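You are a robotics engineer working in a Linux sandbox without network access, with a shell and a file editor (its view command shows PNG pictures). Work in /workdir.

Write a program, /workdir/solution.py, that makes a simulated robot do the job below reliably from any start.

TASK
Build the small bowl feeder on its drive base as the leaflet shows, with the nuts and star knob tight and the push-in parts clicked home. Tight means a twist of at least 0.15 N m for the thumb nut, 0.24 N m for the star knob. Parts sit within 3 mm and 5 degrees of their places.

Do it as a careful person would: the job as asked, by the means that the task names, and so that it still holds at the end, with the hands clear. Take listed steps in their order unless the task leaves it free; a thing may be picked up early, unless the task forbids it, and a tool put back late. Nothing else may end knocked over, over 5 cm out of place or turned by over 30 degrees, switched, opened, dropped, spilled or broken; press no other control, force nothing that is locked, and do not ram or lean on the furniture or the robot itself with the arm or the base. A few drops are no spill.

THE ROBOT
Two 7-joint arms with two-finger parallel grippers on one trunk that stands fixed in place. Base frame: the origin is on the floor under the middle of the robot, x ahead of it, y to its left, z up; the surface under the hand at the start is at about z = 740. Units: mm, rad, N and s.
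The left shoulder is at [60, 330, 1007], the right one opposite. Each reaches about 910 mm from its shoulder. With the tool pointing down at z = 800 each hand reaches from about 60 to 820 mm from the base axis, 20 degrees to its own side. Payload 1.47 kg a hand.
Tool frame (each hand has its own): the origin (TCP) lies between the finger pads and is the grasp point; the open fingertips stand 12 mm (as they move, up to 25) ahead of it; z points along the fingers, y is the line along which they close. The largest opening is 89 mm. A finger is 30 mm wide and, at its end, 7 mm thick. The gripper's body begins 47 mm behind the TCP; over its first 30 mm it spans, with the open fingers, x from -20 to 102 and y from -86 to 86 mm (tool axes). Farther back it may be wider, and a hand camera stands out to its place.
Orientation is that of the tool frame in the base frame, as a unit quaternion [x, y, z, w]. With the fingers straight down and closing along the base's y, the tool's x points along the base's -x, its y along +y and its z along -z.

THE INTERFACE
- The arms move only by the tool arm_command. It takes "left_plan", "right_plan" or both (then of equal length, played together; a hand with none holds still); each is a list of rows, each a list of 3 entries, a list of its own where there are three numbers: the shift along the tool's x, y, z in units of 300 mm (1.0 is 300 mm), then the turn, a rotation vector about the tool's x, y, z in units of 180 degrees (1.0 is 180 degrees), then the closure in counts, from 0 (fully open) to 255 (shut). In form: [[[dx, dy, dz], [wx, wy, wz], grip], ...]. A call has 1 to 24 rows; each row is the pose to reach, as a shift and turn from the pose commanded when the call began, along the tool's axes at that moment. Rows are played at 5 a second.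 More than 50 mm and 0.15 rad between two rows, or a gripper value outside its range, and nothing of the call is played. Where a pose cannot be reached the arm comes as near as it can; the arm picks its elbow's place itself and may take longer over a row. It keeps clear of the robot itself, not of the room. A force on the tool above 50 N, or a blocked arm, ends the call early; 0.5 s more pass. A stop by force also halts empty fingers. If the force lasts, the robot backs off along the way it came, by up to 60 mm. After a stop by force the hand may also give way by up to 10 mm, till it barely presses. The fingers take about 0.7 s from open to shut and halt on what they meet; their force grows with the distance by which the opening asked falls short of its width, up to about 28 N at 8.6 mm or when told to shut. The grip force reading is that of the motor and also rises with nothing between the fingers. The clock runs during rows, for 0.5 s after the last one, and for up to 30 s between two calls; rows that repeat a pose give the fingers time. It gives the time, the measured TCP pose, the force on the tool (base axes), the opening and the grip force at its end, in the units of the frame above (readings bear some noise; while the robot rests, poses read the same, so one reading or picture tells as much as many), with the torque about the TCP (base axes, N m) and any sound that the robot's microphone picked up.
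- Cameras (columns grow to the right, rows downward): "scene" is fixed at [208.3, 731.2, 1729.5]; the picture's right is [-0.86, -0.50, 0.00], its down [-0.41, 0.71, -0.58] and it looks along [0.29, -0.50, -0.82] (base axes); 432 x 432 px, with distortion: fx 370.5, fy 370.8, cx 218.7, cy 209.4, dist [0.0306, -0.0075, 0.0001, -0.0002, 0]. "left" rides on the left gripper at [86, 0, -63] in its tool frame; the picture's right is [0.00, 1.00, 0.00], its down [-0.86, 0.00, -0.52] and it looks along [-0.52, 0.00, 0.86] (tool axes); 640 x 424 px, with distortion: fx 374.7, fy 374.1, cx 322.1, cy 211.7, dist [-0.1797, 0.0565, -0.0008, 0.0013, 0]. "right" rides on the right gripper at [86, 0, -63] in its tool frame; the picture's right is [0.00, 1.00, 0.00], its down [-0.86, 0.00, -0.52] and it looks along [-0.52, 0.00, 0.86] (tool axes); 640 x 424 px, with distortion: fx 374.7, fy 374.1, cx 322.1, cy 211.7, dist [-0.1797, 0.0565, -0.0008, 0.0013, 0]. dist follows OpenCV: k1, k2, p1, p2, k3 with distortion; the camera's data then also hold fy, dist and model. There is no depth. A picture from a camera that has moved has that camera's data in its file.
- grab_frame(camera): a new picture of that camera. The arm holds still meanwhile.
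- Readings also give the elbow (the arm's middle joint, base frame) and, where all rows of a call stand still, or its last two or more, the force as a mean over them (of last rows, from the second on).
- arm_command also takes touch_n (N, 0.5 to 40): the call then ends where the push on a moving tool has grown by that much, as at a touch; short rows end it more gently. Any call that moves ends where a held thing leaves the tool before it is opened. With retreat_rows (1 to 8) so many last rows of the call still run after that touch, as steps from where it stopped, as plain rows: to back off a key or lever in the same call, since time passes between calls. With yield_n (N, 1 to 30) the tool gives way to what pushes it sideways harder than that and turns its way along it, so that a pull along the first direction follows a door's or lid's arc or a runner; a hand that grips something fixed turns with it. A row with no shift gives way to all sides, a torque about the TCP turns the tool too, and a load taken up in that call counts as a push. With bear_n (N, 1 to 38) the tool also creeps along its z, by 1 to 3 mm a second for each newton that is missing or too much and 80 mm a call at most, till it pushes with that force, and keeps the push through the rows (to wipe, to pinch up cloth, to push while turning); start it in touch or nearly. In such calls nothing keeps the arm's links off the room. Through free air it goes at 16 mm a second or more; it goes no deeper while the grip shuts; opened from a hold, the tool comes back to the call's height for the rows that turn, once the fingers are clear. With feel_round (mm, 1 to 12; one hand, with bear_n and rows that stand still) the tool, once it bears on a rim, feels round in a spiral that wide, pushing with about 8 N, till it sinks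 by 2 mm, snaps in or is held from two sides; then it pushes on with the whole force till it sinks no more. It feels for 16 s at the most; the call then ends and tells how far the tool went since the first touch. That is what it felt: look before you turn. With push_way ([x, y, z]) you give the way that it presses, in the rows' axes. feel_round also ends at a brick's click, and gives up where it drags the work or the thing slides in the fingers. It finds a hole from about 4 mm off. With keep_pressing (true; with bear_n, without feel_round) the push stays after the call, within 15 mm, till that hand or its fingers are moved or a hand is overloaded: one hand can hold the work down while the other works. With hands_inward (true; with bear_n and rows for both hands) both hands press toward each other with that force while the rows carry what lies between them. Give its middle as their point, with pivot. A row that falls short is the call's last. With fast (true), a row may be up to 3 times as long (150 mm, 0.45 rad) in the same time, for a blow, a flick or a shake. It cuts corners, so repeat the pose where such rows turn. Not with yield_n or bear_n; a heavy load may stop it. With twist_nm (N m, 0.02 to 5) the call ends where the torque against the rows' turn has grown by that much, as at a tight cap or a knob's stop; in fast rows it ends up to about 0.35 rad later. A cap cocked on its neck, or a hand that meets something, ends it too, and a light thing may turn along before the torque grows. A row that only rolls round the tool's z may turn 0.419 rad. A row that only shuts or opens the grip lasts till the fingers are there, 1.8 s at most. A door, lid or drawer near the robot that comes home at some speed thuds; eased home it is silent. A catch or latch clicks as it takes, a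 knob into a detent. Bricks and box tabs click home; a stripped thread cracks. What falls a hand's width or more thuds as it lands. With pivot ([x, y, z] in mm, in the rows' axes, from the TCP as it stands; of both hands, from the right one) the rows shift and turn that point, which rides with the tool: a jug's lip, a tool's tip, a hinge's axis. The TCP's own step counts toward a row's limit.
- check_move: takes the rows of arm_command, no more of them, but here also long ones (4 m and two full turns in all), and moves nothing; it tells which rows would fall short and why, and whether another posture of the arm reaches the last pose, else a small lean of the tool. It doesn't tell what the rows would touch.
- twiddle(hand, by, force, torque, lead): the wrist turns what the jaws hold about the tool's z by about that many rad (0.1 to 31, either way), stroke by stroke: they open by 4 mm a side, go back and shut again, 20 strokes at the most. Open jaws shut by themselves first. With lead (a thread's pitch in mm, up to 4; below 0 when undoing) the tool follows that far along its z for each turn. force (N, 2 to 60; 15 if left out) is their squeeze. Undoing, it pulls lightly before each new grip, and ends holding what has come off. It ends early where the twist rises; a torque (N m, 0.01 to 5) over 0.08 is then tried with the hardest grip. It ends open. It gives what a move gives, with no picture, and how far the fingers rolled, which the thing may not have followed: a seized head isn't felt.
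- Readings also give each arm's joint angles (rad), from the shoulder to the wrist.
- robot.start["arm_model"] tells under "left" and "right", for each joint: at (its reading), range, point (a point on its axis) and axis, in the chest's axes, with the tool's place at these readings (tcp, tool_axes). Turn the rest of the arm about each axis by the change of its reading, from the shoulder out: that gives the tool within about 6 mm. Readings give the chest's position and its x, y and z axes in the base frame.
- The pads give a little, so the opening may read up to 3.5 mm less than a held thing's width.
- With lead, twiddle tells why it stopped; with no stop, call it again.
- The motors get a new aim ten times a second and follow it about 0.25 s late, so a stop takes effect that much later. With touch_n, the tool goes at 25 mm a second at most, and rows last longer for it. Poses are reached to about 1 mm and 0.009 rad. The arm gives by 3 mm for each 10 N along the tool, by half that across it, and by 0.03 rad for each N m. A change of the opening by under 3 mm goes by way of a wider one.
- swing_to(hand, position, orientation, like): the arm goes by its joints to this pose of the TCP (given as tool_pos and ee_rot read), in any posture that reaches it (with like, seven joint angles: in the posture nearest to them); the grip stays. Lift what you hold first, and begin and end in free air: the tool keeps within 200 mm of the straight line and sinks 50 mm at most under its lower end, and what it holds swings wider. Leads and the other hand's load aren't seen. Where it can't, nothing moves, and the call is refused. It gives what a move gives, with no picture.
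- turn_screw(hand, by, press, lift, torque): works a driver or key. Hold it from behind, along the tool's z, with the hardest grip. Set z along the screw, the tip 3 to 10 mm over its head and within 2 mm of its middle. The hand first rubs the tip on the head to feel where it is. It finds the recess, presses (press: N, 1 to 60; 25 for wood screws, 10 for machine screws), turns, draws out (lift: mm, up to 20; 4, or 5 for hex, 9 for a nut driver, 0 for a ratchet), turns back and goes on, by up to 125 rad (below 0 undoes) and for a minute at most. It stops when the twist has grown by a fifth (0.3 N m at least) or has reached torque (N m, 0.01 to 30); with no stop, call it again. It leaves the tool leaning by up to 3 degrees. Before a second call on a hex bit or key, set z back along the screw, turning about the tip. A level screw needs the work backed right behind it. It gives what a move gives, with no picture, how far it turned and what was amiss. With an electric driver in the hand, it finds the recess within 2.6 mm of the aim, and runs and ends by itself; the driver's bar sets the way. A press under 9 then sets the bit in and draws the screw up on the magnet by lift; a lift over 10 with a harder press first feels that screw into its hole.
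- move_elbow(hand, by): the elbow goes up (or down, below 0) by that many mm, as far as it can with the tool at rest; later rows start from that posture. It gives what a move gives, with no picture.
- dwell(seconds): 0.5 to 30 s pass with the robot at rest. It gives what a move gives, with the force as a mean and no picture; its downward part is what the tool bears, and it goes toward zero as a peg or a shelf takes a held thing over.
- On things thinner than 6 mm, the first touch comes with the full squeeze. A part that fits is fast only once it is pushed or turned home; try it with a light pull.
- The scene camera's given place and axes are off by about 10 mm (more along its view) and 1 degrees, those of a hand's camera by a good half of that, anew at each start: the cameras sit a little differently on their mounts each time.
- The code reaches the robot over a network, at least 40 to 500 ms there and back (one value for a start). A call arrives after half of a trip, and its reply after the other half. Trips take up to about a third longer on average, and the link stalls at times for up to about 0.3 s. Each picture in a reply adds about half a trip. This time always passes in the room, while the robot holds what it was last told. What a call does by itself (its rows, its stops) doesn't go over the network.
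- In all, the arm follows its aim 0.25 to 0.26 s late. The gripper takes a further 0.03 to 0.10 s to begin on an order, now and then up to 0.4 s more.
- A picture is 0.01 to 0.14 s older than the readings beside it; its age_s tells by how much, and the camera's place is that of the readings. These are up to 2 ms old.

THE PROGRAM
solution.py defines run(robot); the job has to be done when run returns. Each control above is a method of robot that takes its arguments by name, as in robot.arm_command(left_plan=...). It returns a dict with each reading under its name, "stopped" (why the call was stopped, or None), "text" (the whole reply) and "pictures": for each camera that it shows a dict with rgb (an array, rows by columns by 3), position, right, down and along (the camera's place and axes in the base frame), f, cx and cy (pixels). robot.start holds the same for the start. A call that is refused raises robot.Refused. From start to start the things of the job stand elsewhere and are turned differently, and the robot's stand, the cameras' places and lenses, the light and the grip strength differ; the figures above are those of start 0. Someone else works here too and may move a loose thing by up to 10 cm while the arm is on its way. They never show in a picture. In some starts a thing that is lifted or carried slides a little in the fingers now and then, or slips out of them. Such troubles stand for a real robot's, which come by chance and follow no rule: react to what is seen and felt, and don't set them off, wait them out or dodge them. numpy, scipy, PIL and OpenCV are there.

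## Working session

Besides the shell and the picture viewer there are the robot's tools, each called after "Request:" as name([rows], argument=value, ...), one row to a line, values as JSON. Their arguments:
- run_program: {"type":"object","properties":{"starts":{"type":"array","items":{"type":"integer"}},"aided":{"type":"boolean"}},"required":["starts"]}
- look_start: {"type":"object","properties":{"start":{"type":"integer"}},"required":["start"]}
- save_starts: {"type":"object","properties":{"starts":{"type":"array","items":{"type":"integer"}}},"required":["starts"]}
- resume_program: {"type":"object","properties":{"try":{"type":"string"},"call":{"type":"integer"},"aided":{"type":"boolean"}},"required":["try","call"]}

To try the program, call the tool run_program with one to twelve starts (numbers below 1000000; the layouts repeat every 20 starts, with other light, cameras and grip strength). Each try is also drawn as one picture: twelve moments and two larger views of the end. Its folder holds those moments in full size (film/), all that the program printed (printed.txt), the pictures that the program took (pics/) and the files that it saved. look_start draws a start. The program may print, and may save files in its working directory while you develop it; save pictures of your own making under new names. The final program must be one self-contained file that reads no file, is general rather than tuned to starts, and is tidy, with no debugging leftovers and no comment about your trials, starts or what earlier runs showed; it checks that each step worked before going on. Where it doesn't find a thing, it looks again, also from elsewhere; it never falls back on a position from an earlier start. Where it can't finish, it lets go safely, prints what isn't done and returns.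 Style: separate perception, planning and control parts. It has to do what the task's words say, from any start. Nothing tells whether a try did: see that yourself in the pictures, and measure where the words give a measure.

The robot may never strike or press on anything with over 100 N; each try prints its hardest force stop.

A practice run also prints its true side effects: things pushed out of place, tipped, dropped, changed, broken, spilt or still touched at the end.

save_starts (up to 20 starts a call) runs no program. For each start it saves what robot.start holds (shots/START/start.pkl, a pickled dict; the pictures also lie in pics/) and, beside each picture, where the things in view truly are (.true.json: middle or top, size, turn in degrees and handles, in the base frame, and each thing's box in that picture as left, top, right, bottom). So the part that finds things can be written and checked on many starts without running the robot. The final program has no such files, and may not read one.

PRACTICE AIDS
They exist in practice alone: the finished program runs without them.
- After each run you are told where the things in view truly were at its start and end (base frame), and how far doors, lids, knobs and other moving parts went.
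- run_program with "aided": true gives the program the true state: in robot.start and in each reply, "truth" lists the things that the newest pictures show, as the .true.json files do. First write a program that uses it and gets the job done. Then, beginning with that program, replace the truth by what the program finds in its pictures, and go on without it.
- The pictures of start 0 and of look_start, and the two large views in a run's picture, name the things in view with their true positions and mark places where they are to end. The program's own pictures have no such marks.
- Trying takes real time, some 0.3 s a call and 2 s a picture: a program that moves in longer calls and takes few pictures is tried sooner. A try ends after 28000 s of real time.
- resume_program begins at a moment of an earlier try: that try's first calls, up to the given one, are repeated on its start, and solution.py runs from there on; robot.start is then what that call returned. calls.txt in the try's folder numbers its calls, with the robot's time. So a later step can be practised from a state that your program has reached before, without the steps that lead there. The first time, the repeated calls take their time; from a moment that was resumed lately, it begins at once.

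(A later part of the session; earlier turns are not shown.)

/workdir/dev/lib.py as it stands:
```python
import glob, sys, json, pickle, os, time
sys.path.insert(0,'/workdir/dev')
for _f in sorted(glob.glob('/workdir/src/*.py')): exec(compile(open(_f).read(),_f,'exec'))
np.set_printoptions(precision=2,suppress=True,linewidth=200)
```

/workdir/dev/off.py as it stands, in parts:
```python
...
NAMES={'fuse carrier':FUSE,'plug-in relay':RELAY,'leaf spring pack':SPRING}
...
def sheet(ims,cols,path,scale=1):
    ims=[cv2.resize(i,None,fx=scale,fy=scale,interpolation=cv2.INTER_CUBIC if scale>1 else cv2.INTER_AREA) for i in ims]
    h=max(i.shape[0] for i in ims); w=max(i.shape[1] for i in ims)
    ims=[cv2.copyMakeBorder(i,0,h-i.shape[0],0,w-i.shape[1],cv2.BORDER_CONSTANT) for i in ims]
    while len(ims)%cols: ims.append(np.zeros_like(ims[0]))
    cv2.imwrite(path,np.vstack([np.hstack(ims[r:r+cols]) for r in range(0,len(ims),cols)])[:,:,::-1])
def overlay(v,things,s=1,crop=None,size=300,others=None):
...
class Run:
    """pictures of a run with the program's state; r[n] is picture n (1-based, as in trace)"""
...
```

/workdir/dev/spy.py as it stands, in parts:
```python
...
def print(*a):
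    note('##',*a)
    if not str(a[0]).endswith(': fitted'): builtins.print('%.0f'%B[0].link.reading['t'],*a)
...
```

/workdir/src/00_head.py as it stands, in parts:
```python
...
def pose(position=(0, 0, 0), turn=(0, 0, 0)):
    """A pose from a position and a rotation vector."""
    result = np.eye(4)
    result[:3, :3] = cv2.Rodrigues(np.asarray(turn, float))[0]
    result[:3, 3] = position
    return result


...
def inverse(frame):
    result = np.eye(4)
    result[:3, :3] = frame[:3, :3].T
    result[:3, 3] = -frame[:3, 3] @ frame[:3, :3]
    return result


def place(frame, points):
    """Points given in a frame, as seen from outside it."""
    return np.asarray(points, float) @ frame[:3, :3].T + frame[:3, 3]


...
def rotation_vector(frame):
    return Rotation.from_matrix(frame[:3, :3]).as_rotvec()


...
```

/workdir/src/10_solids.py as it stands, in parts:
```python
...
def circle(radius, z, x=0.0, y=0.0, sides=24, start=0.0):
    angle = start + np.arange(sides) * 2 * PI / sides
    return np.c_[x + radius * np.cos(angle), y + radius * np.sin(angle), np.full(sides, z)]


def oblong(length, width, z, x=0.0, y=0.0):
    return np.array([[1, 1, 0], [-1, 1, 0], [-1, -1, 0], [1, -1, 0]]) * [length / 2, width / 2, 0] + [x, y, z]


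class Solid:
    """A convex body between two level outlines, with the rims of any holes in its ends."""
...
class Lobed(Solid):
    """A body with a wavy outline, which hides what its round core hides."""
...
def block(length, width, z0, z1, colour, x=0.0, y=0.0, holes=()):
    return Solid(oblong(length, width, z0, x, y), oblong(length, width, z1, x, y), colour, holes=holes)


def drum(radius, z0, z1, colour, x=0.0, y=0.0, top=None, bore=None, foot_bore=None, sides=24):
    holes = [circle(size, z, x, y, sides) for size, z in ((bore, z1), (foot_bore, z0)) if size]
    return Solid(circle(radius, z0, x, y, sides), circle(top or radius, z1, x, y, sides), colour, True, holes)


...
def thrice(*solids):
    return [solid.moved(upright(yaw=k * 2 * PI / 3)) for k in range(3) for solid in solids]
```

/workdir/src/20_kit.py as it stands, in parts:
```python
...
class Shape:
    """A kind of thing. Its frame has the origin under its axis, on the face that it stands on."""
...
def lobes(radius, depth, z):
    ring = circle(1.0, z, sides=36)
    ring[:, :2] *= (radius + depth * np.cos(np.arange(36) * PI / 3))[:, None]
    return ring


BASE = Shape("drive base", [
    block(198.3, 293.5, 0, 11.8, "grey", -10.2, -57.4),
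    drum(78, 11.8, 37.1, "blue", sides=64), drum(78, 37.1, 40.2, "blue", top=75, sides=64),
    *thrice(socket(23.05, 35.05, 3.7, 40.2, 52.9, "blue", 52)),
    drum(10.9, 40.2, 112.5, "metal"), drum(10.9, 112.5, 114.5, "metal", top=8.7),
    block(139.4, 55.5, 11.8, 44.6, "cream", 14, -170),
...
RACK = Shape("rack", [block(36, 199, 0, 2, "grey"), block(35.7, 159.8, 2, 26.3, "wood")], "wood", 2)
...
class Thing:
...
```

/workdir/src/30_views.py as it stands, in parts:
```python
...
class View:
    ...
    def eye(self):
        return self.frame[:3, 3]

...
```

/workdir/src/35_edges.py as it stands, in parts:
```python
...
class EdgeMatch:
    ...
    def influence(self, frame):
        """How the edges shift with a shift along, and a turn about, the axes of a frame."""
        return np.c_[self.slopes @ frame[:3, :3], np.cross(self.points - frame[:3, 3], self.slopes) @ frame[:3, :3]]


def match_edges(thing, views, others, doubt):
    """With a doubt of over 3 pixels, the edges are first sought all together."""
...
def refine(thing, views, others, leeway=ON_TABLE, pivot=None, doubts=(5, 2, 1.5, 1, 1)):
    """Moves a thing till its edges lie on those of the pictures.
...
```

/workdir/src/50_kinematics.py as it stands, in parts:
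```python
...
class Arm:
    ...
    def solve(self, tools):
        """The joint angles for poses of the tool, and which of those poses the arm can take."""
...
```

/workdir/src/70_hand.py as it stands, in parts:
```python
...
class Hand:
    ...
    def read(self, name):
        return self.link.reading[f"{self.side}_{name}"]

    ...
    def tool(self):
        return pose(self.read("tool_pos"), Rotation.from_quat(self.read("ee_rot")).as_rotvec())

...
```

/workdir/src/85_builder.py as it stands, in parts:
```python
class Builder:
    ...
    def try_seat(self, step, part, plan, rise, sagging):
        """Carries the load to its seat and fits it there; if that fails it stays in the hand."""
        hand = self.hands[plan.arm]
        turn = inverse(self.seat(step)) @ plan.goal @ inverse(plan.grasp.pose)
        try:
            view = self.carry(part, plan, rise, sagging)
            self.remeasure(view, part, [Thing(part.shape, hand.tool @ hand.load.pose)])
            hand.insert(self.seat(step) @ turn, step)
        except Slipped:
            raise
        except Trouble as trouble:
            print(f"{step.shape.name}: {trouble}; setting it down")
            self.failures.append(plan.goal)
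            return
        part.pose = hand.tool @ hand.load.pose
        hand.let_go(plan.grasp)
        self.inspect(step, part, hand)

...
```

View /workdir/v/leaf_all.png

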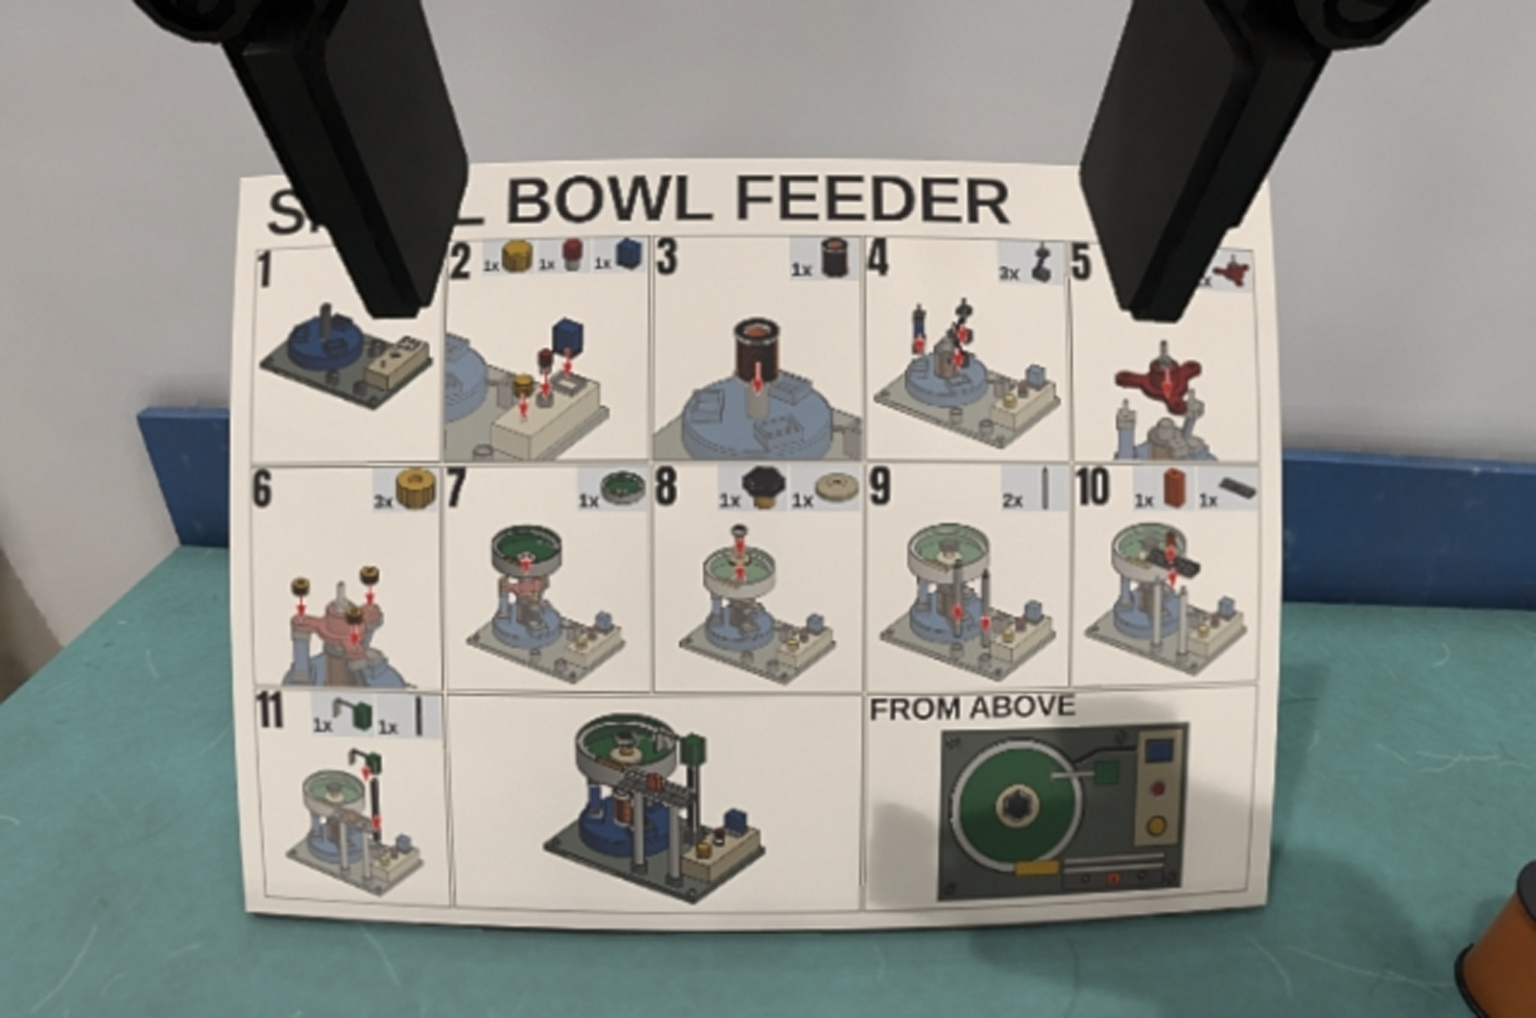

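```bash
cd /workdir/dev && cat > held.py <<'E'
from off import *
import re
def heldlist(runs):
    for name in runs:
        r=Run(name)
        for n in [int(m) for m in re.findall(r'held pic (\d+)',open(r.d+'/trace.txt').read())]: yield name,n,r[n]
def truth_of(v):
    c=[t for t in v.m['truth'] or [] if NAMES.get(t['name']) is v.held.shape]
    c=sorted(c,key=lambda t:np.linalg.norm(v.held.middle-t['centre']))
    return c[0] if c and np.linalg.norm(v.held.middle-c[0]['centre'])<40 else None
if __name__=='__main__':
    rows=[]
    for name,n,v in heldlist(['017_start0','017_start2','017_start5','017_start9']):
        t=truth_of(v); h=v.held
        e=(np.array(t['centre'])-h.middle)@v.tool[:3,:3] if t else np.zeros(3)*np.nan
        a=refine(h,[v],[],np.array([4,.5,4,.01,.1,.01]),v.tool,(5,3,2,1.5,1,1))
        d=inverse(v.tool)@a.pose@inverse(h.pose)@v.tool
        rows.append((h.shape.name,name[4:],n,v.hand[0],'truth',e.round(1),t and t['tilt'],'fit',((a.middle-h.middle)@v.tool[:3,:3]).round(1),np.degrees(rotation_vector(d)).round(1),'%.2f'%a.score))
    for r in sorted(rows,key=lambda r:r[0]): print(*r)
E
python held.py | sed 's/  */ /g'
```

```text
armature plate start0 82 l truth [-10.4 20.8 -0.8] 0 fit [-0.2 -0. -0.4] [-0. -0.3 -0.2] 0.38
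armature plate start2 72 l truth [-9.1 21.2 1.6] 0 fit [-0.3 0.2 1.5] [-0.2 -0.7 0. ] 0.18
armature plate start2 73 l truth [-9.3 20.7 1.5] 0 fit [-0.5 -0. 1.3] [ 0.7 -0.8 -0.7] 0.20
armature plate start2 76 l truth [ 0.4 23.7 11.7] 0 fit [1.3 0.1 0.8] [0. 1.9 0.3] 0.12
armature plate start2 77 l truth [ 1.1 23.1 -0.3] 1 fit [0.9 0.2 0.2] [-0. -0.5 0.5] 0.21
armature plate start2 83 l truth [21.5 5.1 0.4] 0 fit [-0.5 0.1 0.2] [-0.3 0.1 0.2] 0.31
armature plate start5 60 l truth [21.9 5.1 -0.5] 0 fit [-0.3 0.3 -0.2] [0.5 0.3 0.7] 0.37
armature plate start5 63 r truth [17.5 -4.9 -2.2] 0 fit [ 0.5 0. -1.6] [-0.2 0.7 0.1] 0.31
centre cone start0 100 l truth [-0. -0.2 -0.7] 0 fit [-0.1 -0.1 -0.3] [-0.1 -0.7 0.1] 0.62
centre cone start2 101 r truth [ 0.7 -0.2 -0. ] 0 fit [ 0.3 0. -0.1] [-0.1 -0.6 -0.1] 0.71
centre cone start5 100 r truth [ 0.3 -0.4 -0.4] 0 fit [-0.2 0.1 -0.2] [-0.3 -0.6 0.2] 0.65
feed rail start0 113 r truth [0.7 0.3 0.2] 0 fit [ 0.3 -0.1 0.5] [ 0.1 -0.1 -0.1] 0.66
feed rail start2 125 r truth [ 0.4 -0.5 0.4] 0 fit [0. 0.1 0.4] [ 0.2 -0.1 -0. ] 0.68
feeder bowl start0 97 l truth [ 0.4 -1.1 1.3] 1 fit [ 0.8 -0.9 1. ] [ 1.3 -0.1 -0.4] 0.50
feeder bowl start2 98 l truth [-0.1 -1.1 1.2] 1 fit [ 0. -0.5 0.9] [ 1.2 0. -0.1] 0.41
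feeder bowl start5 97 l truth [-0. 0.3 1.8] 1 fit [-0.5 1. 1.2] [-1. 0.2 0. ] 0.49
fuse start0 19 r truth [nan nan nan] None fit [-2. -0.1 2. ] [ 0.2 2.3 -0. ] 0.46
fuse start2 19 r truth [nan nan nan] None fit [-1.8 0.2 1.5] [-0.1 -0.1 -0. ] 0.51
fuse start5 19 l truth [nan nan nan] None fit [-2.6 0.3 1.4] [-0.1 -0.9 -0. ] 0.45
fuse start9 19 r truth [nan nan nan] None fit [-1.8 0.2 1.5] [-0.2 -0.2 -0. ] 0.51
level switch start0 137 r truth [-0.2 0.1 -0.4] 0 fit [ 0.1 0.1 -0.5] [ 0. -1. -0.3] 0.50
level switch start2 136 r truth [-0. -0. -0.] 1 fit [-0.1 0. -0.1] [-0.5 -0.3 -0. ] 0.62
magnet coil start0 70 r truth [ 0.2 0.7 -0.2] 1 fit [-0.3 0.1 0. ] [-0.3 -0.1 0. ] 0.53
magnet coil start2 56 l truth [-0.6 -0.4 -0.3] 0 fit [-1.1 0.2 -0.3] [-0.1 -0.1 0.1] 0.42
magnet coil start5 48 l truth [-0.3 -0.1 0.2] 0 fit [ 0.4 0.3 -1.7] [-0. -1.1 0.1] 0.47
rail pillar start0 107 r truth [-0.4 0.6 -0.6] 0 fit [-2.3 -0. 1.1] [-0.1 -0.5 0. ] 0.32
rail pillar start0 110 r truth [-0.3 -0. -0.6] 0 fit [-1.6 -0.2 1.2] [ 0. 0.4 -0. ] 0.58
rail pillar start2 119 r truth [-0.2 -0.1 -0.8] 0 fit [-0.9 -0. 2.1] [ 0. 1.8 -0. ] 0.33
rail pillar start2 122 r truth [-0.2 -0.1 -0. ] 0 fit [-1.7 0.1 0.8] [ 0.1 0.1 -0. ] 0.65
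rail pillar start5 107 r truth [-0.6 -0.3 -0.7] 0 fit [-0.5 0.3 0.3] [-0. 0.6 0. ] 0.17
rail pillar start5 116 r truth [ 0.3 0.4 -0.8] 0 fit [-2. 0.1 1. ] [-0.1 1. 0. ] 0.58
rail sensor start0 116 r truth [nan nan nan] None fit [ 0.3 0.5 -0.8] [-0.3 -0.7 0.1] 0.33
rail sensor start0 119 l truth [nan nan nan] None fit [-2.3 -0.1 3.2] [-0.1 -2.5 -0.1] 0.28
rail sensor start0 121 l truth [nan nan nan] None fit [-2.7 -0.1 2.6] [-0.1 -3.3 -0. ] 0.25
rail sensor start0 131 l truth [nan nan nan] None fit [-0.2 0. -0.1] [-0.4 2.1 0.1] 0.35
rail sensor start2 128 r truth [nan nan nan] None fit [ 2.1 -0.2 0.1] [ 0.1 3. -0. ] 0.58
relay start0 23 l truth [nan nan nan] None fit [-3.6 -0.6 2.4] [ 0.3 4.7 -0. ] 0.49
relay start0 24 l truth [nan nan nan] None fit [-2.2 -0.3 3.3] [ 0.2 1.8 -0.1] 0.40
relay start0 27 r truth [nan nan nan] None fit [-2.4 0.2 2.2] [ 0.1 2.1 -0.1] 0.52
relay start0 28 r truth [nan nan nan] None fit [-2. -0.5 2.7] [ 0.1 1.9 -0.2] 0.53
relay start0 31 r truth [nan nan nan] None fit [-1. -0. 0.4] [-0.1 1.9 -0.2] 0.49
relay start0 32 r truth [nan nan nan] None fit [-1. -0.1 1.1] [ 0.1 -0.2 -0.2] 0.49
relay start0 35 l truth [nan nan nan] None fit [-2.1 -0.2 1.4] [ 0.1 1.4 -0.1] 0.45
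relay start0 36 l truth [nan nan nan] None fit [-1.2 -0.1 0.8] [ 0. 1.9 -0.1] 0.43
relay start0 39 r truth [nan nan nan] None fit [-3. -0.3 1.6] [-0.2 4.2 -0.3] 0.47
relay start0 40 r truth [nan nan nan] None fit [-2.8 0.1 3.5] [0.1 1.9 0.1] 0.48
relay start0 43 r truth [nan nan nan] None fit [-1.2 -0.1 0.2] [ 0.1 0.6 -0.2] 0.47
relay start0 44 r truth [nan nan nan] None fit [-1.6 -0.1 1.9] [ 0. 1.7 -0.2] 0.51
relay start0 47 l truth [nan nan nan] None fit [-0.9 -0. 0.6] [-0.3 1.5 -0.3] 0.46
relay start0 48 l truth [nan nan nan] None fit [-0.7 -0.1 0.5] [ 0. 0.9 -0.1] 0.46
relay start0 51 l truth [nan nan nan] None fit [-3. 0.1 2.7] [ 0.3 4.9 -0.2] 0.44
relay start0 52 l truth [nan nan nan] None fit [-0.7 -0.2 1.7] [ 0.2 -0.2 -0.1] 0.43
relay start0 55 l truth [nan nan nan] None fit [-2.4 0.1 2.4] [-0.1 4.6 0.5] 0.48
relay start0 56 l truth [nan nan nan] None fit [-0.7 -0.2 1.1] [ 0.2 0.1 -0. ] 0.44
relay start0 59 l truth [nan nan nan] None fit [-1.6 -0.1 1.1] [ 0.1 1.2 -0.2] 0.38
relay start0 60 l truth [nan nan nan] None fit [-1.2 -0.2 1.6] [ 0.1 -0. -0.1] 0.44
relay start0 67 r truth [nan nan nan] None fit [-1.9 -0.3 1. ] [ 0.3 -0.3 -0.6] 0.49
relay start2 23 r truth [nan nan nan] None fit [ 1.2 -0.2 1.9] [-0.2 1.4 0.5] 0.40
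relay start2 24 r truth [-0.6 -0.3 1.6] 0 fit [-3.5 0.5 3.5] [ 0. 1.7 -0. ] 0.52
relay start2 31 r truth [ 0.4 0.2 -0. ] 0 fit [-0.7 0.1 0.4] [ 0.1 1.8 -0.1] 0.48
relay start2 32 r truth [ 0.9 0.5 -0.7] 0 fit [-0.9 -0.1 0.6] [ 0.1 1.7 -0.1] 0.47
relay start2 35 r truth [-0.2 0.4 6.9] 3 fit [-2.9 -0.1 1.6] [ 0.4 0. -0.1] 0.28
relay start2 36 r truth [-0. -0. 1.8] 1 fit [-2.6 -0.1 2.8] [0.1 2.3 0. ] 0.49
relay start2 39 r truth [-0.4 0.3 0.1] 0 fit [-3.5 0.6 1.8] [-0.3 1.5 -0.1] 0.56
relay start2 42 r truth [ 0.2 -0.2 8.2] 12 fit [-4.4 0.3 4.7] [-0.2 1.1 0.1] 0.21
relay start2 45 r truth [-0. -0.4 -0.6] 0 fit [-0.2 0.1 0.1] [ 0.1 -2.2 -0.5] 0.55
relay start2 46 r truth [ 0.1 -0.5 5.7] 0 fit [-0.3 0. -1.4] [ 0.5 -2.8 -0. ] 0.25
relay start2 49 r truth [nan nan nan] None fit [-2.5 -0.3 1.3] [-0.2 1.8 0.4] 0.59
relay start2 50 r truth [ 0.6 -0.4 0.8] 0 fit [-2.7 -0.4 2.9] [0.1 1.8 0.1] 0.58
relay start2 53 r truth [ 1. 0.2 -0.3] 0 fit [-2.1 -0.1 1.6] [ 0.3 -1.2 0.1] 0.59
relay start5 22 r truth [nan nan nan] None fit [-2.4 0.1 0.7] [0.1 5.5 0.2] 0.49
relay start5 23 r truth [nan nan nan] None fit [-2.2 0.2 2.4] [0.1 5.8 0.1] 0.39
relay start5 26 r truth [nan nan nan] None fit [-1.4 0.1 -0. ] [ 0. 5.1 -0.2] 0.40
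relay start5 27 r truth [nan nan nan] None fit [-1.2 0.1 1.5] [-0.1 5.1 0.1] 0.41
relay start5 30 r truth [nan nan nan] None fit [-1.3 0.5 0.2] [0.1 0.1 0.2] 0.41
relay start5 42 l truth [nan nan nan] None fit [-1.4 0.9 0.3] [ 0.2 -0.8 -0.1] 0.62
relay start5 45 r truth [nan nan nan] None fit [-1.1 0.4 0.7] [-0.3 5.1 0.4] 0.48
relay start9 22 r truth [nan nan nan] None fit [-2.5 -0.1 1.7] [-0. 5.5 -0. ] 0.53
relay start9 23 r truth [nan nan nan] None fit [-2.3 -0.2 2.8] [0.2 1.4 0. ] 0.47
relay start9 26 r truth [nan nan nan] None fit [-1.4 0.3 0.3] [ 0.1 -0.5 -0.4] 0.47
relay start9 27 r truth [nan nan nan] None fit [-1.5 0.1 1.2] [ 0.2 2.3 -0.2] 0.43
relay start9 30 r truth [nan nan nan] None fit [-1.2 0.2 0.4] [-0.2 2. -0. ] 0.56
relay start9 33 r truth [nan nan nan] None fit [-1.8 0.1 1.1] [-0.3 4.2 0.2] 0.47
relay start9 36 r truth [nan nan nan] None fit [-0.8 0.2 0.4] [-0.1 1.9 -0.1] 0.54
relay start9 37 r truth [nan nan nan] None fit [-1.2 0. 0.8] [ 0.2 2.9 -0.1] 0.50
relay start9 40 r truth [nan nan nan] None fit [-2.7 -0. 1.6] [-0.2 4.3 -0. ] 0.53
relay start9 41 r truth [nan nan nan] None fit [-2.7 0.6 3.3] [-0.2 1.6 -0. ] 0.43
relay start9 44 r truth [nan nan nan] None fit [-2.3 0.4 0.3] [ 0.4 -0.5 -0.8] 0.48
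relay start9 45 r truth [nan nan nan] None fit [-2.5 0.1 3.1] [ 0.3 1.3 -0. ] 0.52
relay start9 48 r truth [nan nan nan] None fit [-0.6 -0.2 0. ] [ 0.2 0.2 -0.8] 0.47
relay start9 49 r truth [nan nan nan] None fit [-1.6 0. 1. ] [ 0.3 2.7 -0. ] 0.54
relay start9 52 r truth [nan nan nan] None fit [-1.1 0.1 -0.3] [ 0. 5.3 -0.3] 0.49
relay start9 53 r truth [nan nan nan] None fit [-0.1 0.1 1.2] [ 0.2 -0.2 -0.1] 0.49
relay start9 56 r truth [nan nan nan] None fit [-2.1 0.1 1.7] [-0.2 5. -0.1] 0.50
relay start9 57 r truth [nan nan nan] None fit [-1.5 -0.2 2. ] [ 0.2 1.6 -0. ] 0.46
relay start9 60 r truth [nan nan nan] None fit [-1.4 0.4 0.5] [ 0.1 1.8 -0.6] 0.47
relay start9 61 r truth [nan nan nan] None fit [-1.7 0. 1.5] [ 0.4 1. -0. ] 0.52
relay start9 64 r truth [nan nan nan] None fit [-1.5 -0.2 1.1] [0.5 1.2 0. ] 0.55
relay start9 65 r truth [nan nan nan] None fit [-0.8 0. 0.5] [ 0.2 1.5 -0.1] 0.51
relay start9 68 r truth [nan nan nan] None fit [ 1.2 0.3 -2.6] [-0.3 9.9 0.2] 0.47
relay start9 69 r truth [nan nan nan] None fit [-0.4 0.1 0.2] [ 0.2 -0.2 -0.1] 0.46
relay start9 72 r truth [nan nan nan] None fit [-1.5 0.1 -0. ] [-0. 0.3 0.1] 0.48
relay start9 73 r truth [nan nan nan] None fit [ 1. 0.2 -0.7] [0.1 0.3 0.2] 0.49
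speed knob start0 16 l truth [nan nan nan] None fit [ 0.9 -0.1 -1. ] [-0.1 -0.1 -0. ] 0.52
speed knob start2 16 l truth [nan nan nan] None fit [ 0.7 0.1 -1.3] [ 0.1 -1.6 0. ] 0.46
speed knob start5 16 r truth [nan nan nan] None fit [ 0.5 0.2 -1.4] [ 0.1 -1.3 0. ] 0.46
speed knob start9 16 r truth [nan nan nan] None fit [ 0.6 0.1 -1.5] [-0.2 -1.3 0. ] 0.61
spring pack start0 73 l truth [ 0.1 0.2 -0.7] 0 fit [-0.8 -0.1 0.4] [ 0. 0. -0.] 0.48
spring pack start0 76 l truth [-0.3 0.3 -0.4] 0 fit [-0.9 -0. 0.6] [-0.4 0.2 -0.3] 0.52
spring pack start0 79 r truth [ 0.1 -0.1 -0.5] 1 fit [-0.3 0. 0.4] [-0.3 0.6 0.1] 0.52
spring pack start2 59 l truth [-3.2 0.2 0.9] 0 fit [-4.2 0.3 1.7] [-0.1 -0.6 -0. ] 0.30
spring pack start2 62 l truth [-6.2 -0.4 13.6] 1 fit [-2.3 -0.5 3.9] [ 1.5 6.3 -0.2] 0.27
spring pack start2 63 l truth [-4.7 -0.3 1.8] 2 fit [-5.8 0.2 2.5] [-0.2 -1.7 0. ] 0.47
spring pack start2 66 r truth [-0.1 0.6 -0.5] 0 fit [-0.5 0.1 0.3] [-0.1 0.2 0. ] 0.62
spring pack start2 69 l truth [ 0.5 0.4 -0.9] 0 fit [-0.6 0.2 0.4] [ 0.2 0. -0. ] 0.43
spring pack start5 51 l truth [ 0.5 -0.2 -0.4] 0 fit [-0.4 0.3 0.2] [-0.2 0.2 0.4] 0.52
spring pack start5 54 l truth [ 0. -0.1 0. ] 1 fit [-0.4 0.2 0.1] [-0. -0.2 -0.3] 0.51
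spring pack start5 57 l truth [-0.5 0.3 3.1] 1 fit [-1.7 0. 3.7] [0.4 1.3 0.2] 0.47
square post start0 134 r truth [-0.2 -0.7 -0.6] 0 fit [-2.7 -0.2 1.5] [ 0.1 -0.2 0. ] 0.42
square post start2 131 r truth [-1.3 -0.3 -0.2] 0 fit [-1. -0.6 -1. ] [0.4 0.5 0. ] 0.57
square post start2 133 l truth [ 2. 0.2 -0.4] 0 fit [1. 0.7 0.7] [-0.1 0.9 0.1] 0.44
star knob start0 103 r truth [-0.1 0.4 0.6] 0 fit [-0.3 -0. -0.3] [-0.1 -0.9 -0. ] 0.36
star knob start2 115 l truth [ 0.2 -0.4 -0.4] 1 fit [ 0.8 0.1 -2.1] [ 0.4 1.2 -0.2] 0.24
star knob start5 103 r truth [-0.7 0.2 0.2] 0 fit [-1.7 0.2 0. ] [ 0. -2.2 -0. ] 0.24
thumb nut start0 85 l truth [-0.4 -0.4 -0.7] 1 fit [ 0.4 -0.1 -0.8] [0.2 0.6 0. ] 0.66
thumb nut start0 89 l truth [ 0.4 -0.3 0.1] 0 fit [ 0.3 -0.1 -0.8] [-0. 0.8 0. ] 0.55
thumb nut start0 93 r truth [-0.5 0.3 -0. ] 1 fit [-0.8 -0.1 0.1] [-0.1 -1.3 -0. ] 0.56
thumb nut start2 86 r truth [ 0.4 -0.2 -0.1] 0 fit [ 1.1 0. -1.1] [ 0. 1. -0.] 0.63
thumb nut start2 90 l truth [ 0.5 0.2 -0.4] 0 fit [ 0.9 0.3 -1.2] [-0.2 1.1 0. ] 0.47
thumb nut start2 94 r truth [-0. -0.4 -0.3] 1 fit [ 0.7 -0. -1. ] [ 0.1 1.3 -0. ] 0.68
thumb nut start5 66 r truth [ 0.2 0.4 -0.6] 1 fit [ 0.5 0.2 -1. ] [0.1 1.1 0. ] 0.59
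thumb nut start5 70 r truth [ 1.4 -0.3 0.1] 0 fit [ 0.3 0.1 -0.2] [-0. 0.6 0. ] 0.38
thumb nut start5 81 l truth [-0.7 -0.4 1.7] 106 fit [-1.2 0.3 1.2] [-0.1 -0.1 -0.1] 0.71
thumb nut start5 90 l truth [ 0.2 -0. -0.5] 16 fit [-0.1 0.3 -0.7] [-0.1 -1.6 0. ] 0.69
thumb nut start5 93 r truth [0.1 0.1 3.1] 1 fit [0.4 0.2 1.8] [-0.1 1.1 0. ] 0.66
```

```bash
cd /workdir/dev && python - <<'E'
from held import *
sz={}
for name in ['017_start0','017_start2','017_start5','017_start9']:
    r=Run(name)
    for m in r.meta:
        for t in m['truth'] or []: sz.setdefault(t['name'],t['size'])
print(sz)
r0=Run('017_start0'); r2=Run('017_start2'); r5=Run('017_start5'); r9=Run('017_start9')
ims=[]
for r,n in ((r0,16),(r0,19),(r9,22),(r9,26),(r0,107),(r0,134),(r2,128),(r0,116),(r0,103),(r0,85),(r0,70),(r0,82)):
    v=r[n]; ims.append(overlay(v,[v.held],crop=v.held,size=400))
sheet(ims,4,'../v/a.png')
E
```

```text
{'magnet coil': [48.0, 46.0, 56.0], 'leaf spring pack': [35.0, 22.0, 97.0], 'armature plate': [115.0, 108.0, 67.0], 'feeder bowl': [160.0, 163.0, 54.0], 'centre cone': [52.0, 49.0, 12.0], 'feed rail': [124.0, 38.0, 16.0], 'square post': [14.0, 14.0, 180.0], 'level switch': [81.0, 28.0, 44.0], 'thumb nut': [22.0, 21.0, 15.0], 'star knob': [36.0, 36.0, 29.0], 'rail pillar': [16.0, 16.0, 178.0], 'rail sensor': [16.0, 12.0, 30.0], 'plug-in relay': [28.0, 22.0, 36.0]}
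```

View /workdir/v/a.png

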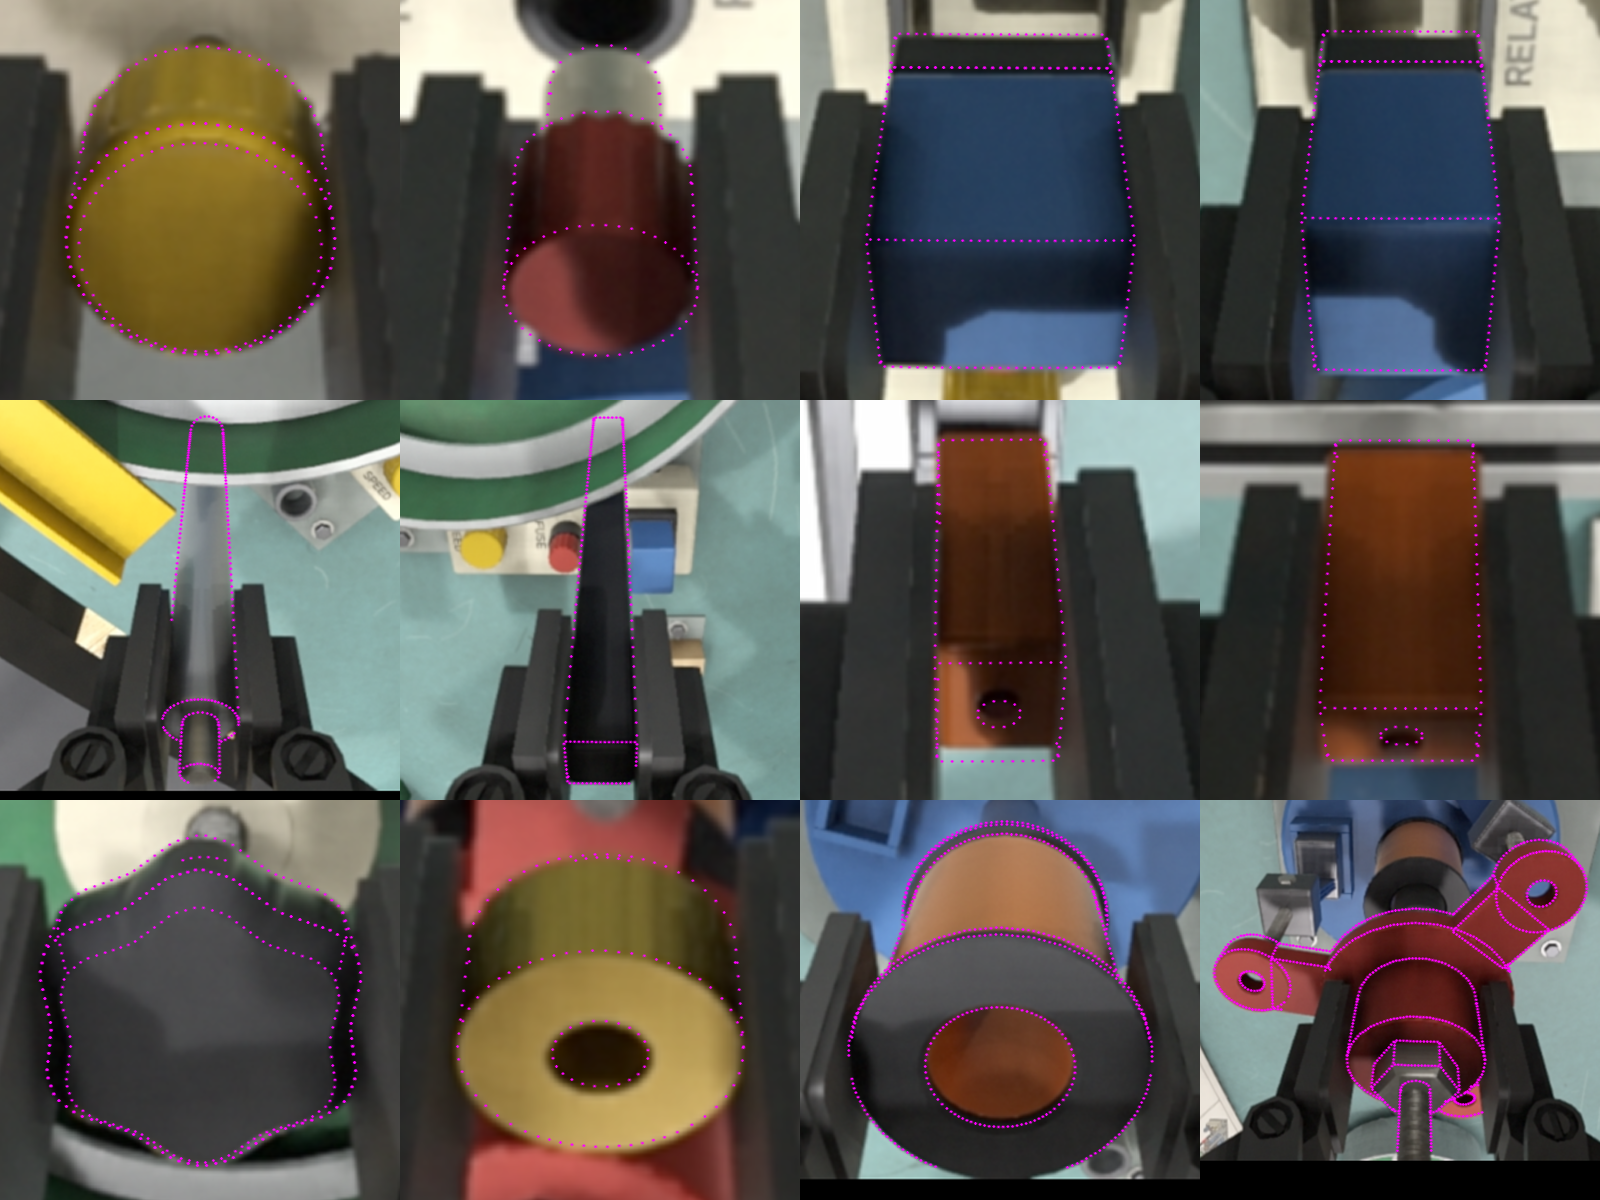

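```bash
cd /workdir/dev && cat > dims2.py <<'E'
from held import *
RUNS=sys.argv[1].split(',')
def chamfered(l,w,z,c):
    return np.array([[l/2,w/2-c,z],[l/2-c,w/2,z],[-l/2+c,w/2,z],[-l/2,w/2-c,z],[-l/2,-w/2+c,z],[-l/2+c,-w/2,z],[l/2-c,-w/2,z],[l/2,-w/2+c,z]])
M={
'relay':(dict(l=21.7,w=27.6,lf=21.7,wf=27.6,f=8,h=35.7,z0=0.),lambda l,w,lf,wf,f,h,z0:[block(lf,wf,z0,f,'dark'),block(l,w,f,h,'blue')]),
'rail sensor':(dict(l=15.5,w=11.6,h=29.8,r=2.0,z0=0.),lambda l,w,h,r,z0:[block(l,w,z0,h,'orange',holes=[circle(r,h,sides=12)])]),
'fuse':(dict(r0=5.5,f=13,r=8.2,rt=8.0,h=27,z0=0.),lambda r0,f,r,rt,h,z0:[drum(r0,z0,f,'metal'),drum(r,f,h,'red',top=rt)]),
'speed knob':(dict(r=11.6,f=15.8,h=17,rt=10.4,z0=0.),lambda r,f,h,rt,z0:[drum(r,z0,f,'yellow',foot_bore=3.7),drum(r,f,h,'yellow',top=rt)]),
'thumb nut':(dict(r0=6.6,f=4.4,r=10.7,h=14.9,b=3.6,z0=0.),lambda r0,f,r,h,b,z0:[drum(r0,z0,f,'brass',foot_bore=3.6),drum(r,f,h,'brass',bore=b)]),
'rail pillar':(dict(r=8,f=165.8,r1=3.85,h=177.6),lambda r,f,r1,h:[drum(r,0,f,'grey'),drum(r1,f,h,'grey',sides=12)]),
'square post':(dict(w=13.6,h=180),lambda w,h:[block(w,w,0,h,'dark')]),
'star knob':(dict(r0=8.6,f=16.5,r1=17.2,d1=1.3,r2=17.2,d2=1.3,g=26.8,r3=14.9,d3=1.2,h=29.4),lambda r0,f,r1,d1,r2,d2,g,r3,d3,h:[drum(r0,0,f,'brass',foot_bore=4.5),Lobed(lobes(r1,d1,f),lobes(r2,d2,g),'dark',True),Lobed(lobes(r2,d2,g),lobes(r3,d3,h),'dark',True)]),
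'magnet coil':(dict(R=24,f=2.2,r=21.8,g=53.4,h=55.6,b=11.8),lambda R,f,r,g,h,b:[drum(R,0,f,'metal',foot_bore=b,sides=32),drum(r,f,g,'orange',sides=32),drum(R,g,h,'metal',bore=b,sides=32)]),
'centre cone':(dict(R=26,f=7.5,h=11.7,t=11.2,b=4.6),lambda R,f,h,t,b:[drum(R,0,f,'cream',foot_bore=b,sides=32),drum(R,f,h,'cream',top=t,bore=b,sides=32)]),
'spring pack':(dict(l=33.1,w=21.5,f=22,t=5.8,bw=19,x0=-6.7,x1=6.9,g=62.5,hl=21.7,hw=21.7,hh=76,hx=7.1,r=2.85,h=96.3),lambda l,w,f,t,bw,x0,x1,g,hl,hw,hh,hx,r,h:[block(l,w,0,f,'metal'),Solid(oblong(t,bw,f,x0),oblong(t,bw,g,x1),'blue'),block(hl,hw,g,hh,'metal',hx),drum(r,hh,h,'metal',hx,sides=12)]),
'armature plate':(dict(aw=20.7,t=7.9,er=12.4,ex=52.4,b=4.05,R=30.9,r=18.8,g=31.9,hr=11.4,hh=39.8,sr=3.9,h=65.8),lambda aw,t,er,ex,b,R,r,g,hr,hh,sr,h:[*thrice(block(18,aw,0,t,'red',37),drum(er,0,t,'red',ex,bore=b,foot_bore=b)),drum(R,0,t,'red',sides=32),drum(r,t,g,'red'),Solid(circle(hr,g,sides=6,start=.134),circle(hr,hh,sides=6,start=.134),'metal'),drum(sr,hh,h,'metal',sides=12)]),
'level switch':(dict(w=27.5,f=22.5,h=44,al=50.5,aw=5.8,a0=36.2,a1=39.6,pt=2.4,pw=22.1,p0=1.2,p1=37.3,px=65.4),lambda w,f,h,al,aw,a0,a1,pt,pw,p0,p1,px:[block(w,w,0,f,'green',holes=[oblong(14.75,14.75,0)]),block(w,w,f,h,'green'),block(al,aw,a0,a1,'grey',39),block(pt,pw,p0,p1,'metal',px)]),
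}
obs={k:[] for k in M}
for name in RUNS:
    r=Run(name); tr=open(r.d+'/trace.txt').read()
    for n,d,sc in re.findall(r'held pic (\d+) \[(.*?)\].*\] (\S+)',tr):
        v=r[int(n)]
        if v.held.shape.name in obs and np.abs(np.array(d.split(),float)).max()<1.8 and float(sc)>0.25 and not 'setting it down' in tr[:tr.index('held pic '+n)].split('\n')[-2]:
            obs[v.held.shape.name].append((v,v.held.pose,[t for t in v.things if t.fitted or t.shape is BASE],np.array([.35,.35,.25,.008,.008,.01])))
    for nm,n in re.findall(r'confirm (.*?) pic (\d+)',tr):
        v=r[int(n)]
        if nm in obs:
            t=min([t for t in v.things if t.shape.name==nm],key=lambda t:np.linalg.norm(t.middle-v.tool[:3,3]))
            if t.standing: t=refine(t,[v],[]); obs[nm].append((v,t.pose,[o for o in v.things if o.shape is RACK],np.array([.5,.5,.1,.002,.002,.02])))
for k,(p,f) in M.items():
    O=obs[k][-40:]; P0=np.array(list(p.values()),float); P=P0.copy(); fold=BYNAME[k].fold; D=[np.zeros(6) for o in O]
    for it,doubt in enumerate((2.5,2,2,1.5,1.5,1.2,1.2,1,1)):
        sh=Shape(k,f(*P),'red',fold); E=sh.edges; dE=[(Shape(k,f(*(P+.01*e)),'red',fold).edges-E)[:,:6]/.01 for e in np.eye(len(P))]
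        H=np.diag(1/np.full(len(P),.7)**2); g=-(P-P0)/.7**2; keep=[]; sc=[]
        for i,(v,T,oth,lw) in enumerate(O):
            c=pose(sh.centre*[0,0,1]); th=Thing(sh,T@c@pose(D[i][:3],D[i][3:])@inverse(c)); ms=match_edges(th,[v],oth,doubt)
            if not ms: continue
            m=ms[0]; loc=place(inverse(th.pose),m.points); a,b=E[:,:3],E[:,3:6]
            u=(((loc[:,None]-a)*(b-a)).sum(2)/((b-a)**2).sum(1).clip(1e-9)).clip(0,1); d=np.linalg.norm(a+u[...,None]*(b-a)-loc[:,None],axis=2); w=d.argmin(1); u=u[np.arange(len(w)),w][:,None]
            J=np.array([(((1-u)*e[w,:3]+u*e[w,3:])@th.pose[:3,:3].T*m.slopes).sum(1) for e in dE]).T; K=m.influence(th.pose@c)
            W=m.clarity*m.lengths/(1+(m.misses/(.8*doubt))**2)**2*.5
            KK=K.T*W@K+np.diag(1/lw**2); KJ=K.T*W@J; kg=K.T*W@m.misses-D[i]/lw**2
            H+=J.T*W@J-KJ.T@np.linalg.solve(KK,KJ); g+=J.T*W@m.misses-KJ.T@np.linalg.solve(KK,kg); keep.append((i,KK,KJ,kg))
            sc.append(m.lengths@(m.clarity*np.exp(-(m.misses/1.2)**2))/m.lengths.sum())
        s=np.linalg.solve(H,g); P+=s
        for i,KK,KJ,kg in keep: D[i]+=np.linalg.solve(KK,kg-KJ@s)
    print(k,len(O),'%.2f'%np.mean(sc),' '.join('%s %.2f>%.2f'%(n,a,b) for n,a,b in zip(p,P0,P)),flush=True)
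E
OMP_NUM_THREADS=1 python dims2.py 017_start0,017_start2,017_start5,017_start9
```

```text
relay 40 0.60 l 21.70>21.56 w 27.60>27.51 lf 21.70>21.49 wf 27.60>27.52 f 8.00>8.20 h 35.70>35.51 z0 0.00>0.58
rail sensor 5 0.52 l 15.50>15.34 w 11.60>11.48 h 29.80>30.01 r 2.00>1.80 z0 0.00>0.06
fuse 8 0.64 r0 5.50>5.89 f 13.00>13.79 r 8.20>8.36 rt 8.00>7.60 h 27.00>27.35 z0 0.00>1.13
speed knob 8 0.62 r 11.60>11.73 f 15.80>16.20 h 17.00>17.36 rt 10.40>10.88 z0 0.00>0.46
thumb nut 20 0.68 r0 6.60>6.49 f 4.40>4.39 r 10.70>10.61 h 14.90>15.31 b 3.60>3.91 z0 0.00>-0.37
rail pillar 10 0.60 r 8.00>7.80 f 165.80>166.09 r1 3.85>3.96 h 177.60>177.50
square post 5 0.58 w 13.60>13.20 h 180.00>180.06
star knob 6 0.54 r0 8.60>9.07 f 16.50>17.56 r1 17.20>17.56 d1 1.30>1.36 r2 17.20>17.63 d2 1.30>1.43 g 26.80>26.70 r3 14.90>14.96 d3 1.20>1.19 h 29.40>29.93
magnet coil 6 0.57 R 24.00>24.17 f 2.20>2.13 r 21.80>21.97 g 53.40>54.19 h 55.60>55.13 b 11.80>11.61
centre cone 6 0.76 R 26.00>26.19 f 7.50>7.20 h 11.70>11.11 t 11.20>11.72 b 4.60>4.59
spring pack 17 0.59 l 33.10>32.53 w 21.50>21.21 f 22.00>21.82 t 5.80>5.31 bw 19.00>19.05 x0 -6.70>-6.71 x1 6.90>7.01 g 62.50>62.52 hl 21.70>21.47 hw 21.70>21.64 hh 76.00>76.04 hx 7.10>7.07 r 2.85>2.91 h 96.30>96.01
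armature plate 7 0.53 aw 20.70>20.88 t 7.90>7.13 er 12.40>12.52 ex 52.40>52.74 b 4.05>4.03 R 30.90>31.14 r 18.80>19.03 g 31.90>31.37 hr 11.40>11.53 hh 39.80>39.28 sr 3.90>3.91 h 65.80>65.51
level switch 4 0.66 w 27.50>27.35 f 22.50>22.47 h 44.00>43.78 al 50.50>51.81 aw 5.80>5.98 a0 36.20>37.07 a1 39.60>38.28 pt 2.40>2.49 pw 22.10>21.80 p0 1.20>0.85 p1 37.30>36.23 px 65.40>65.39
```

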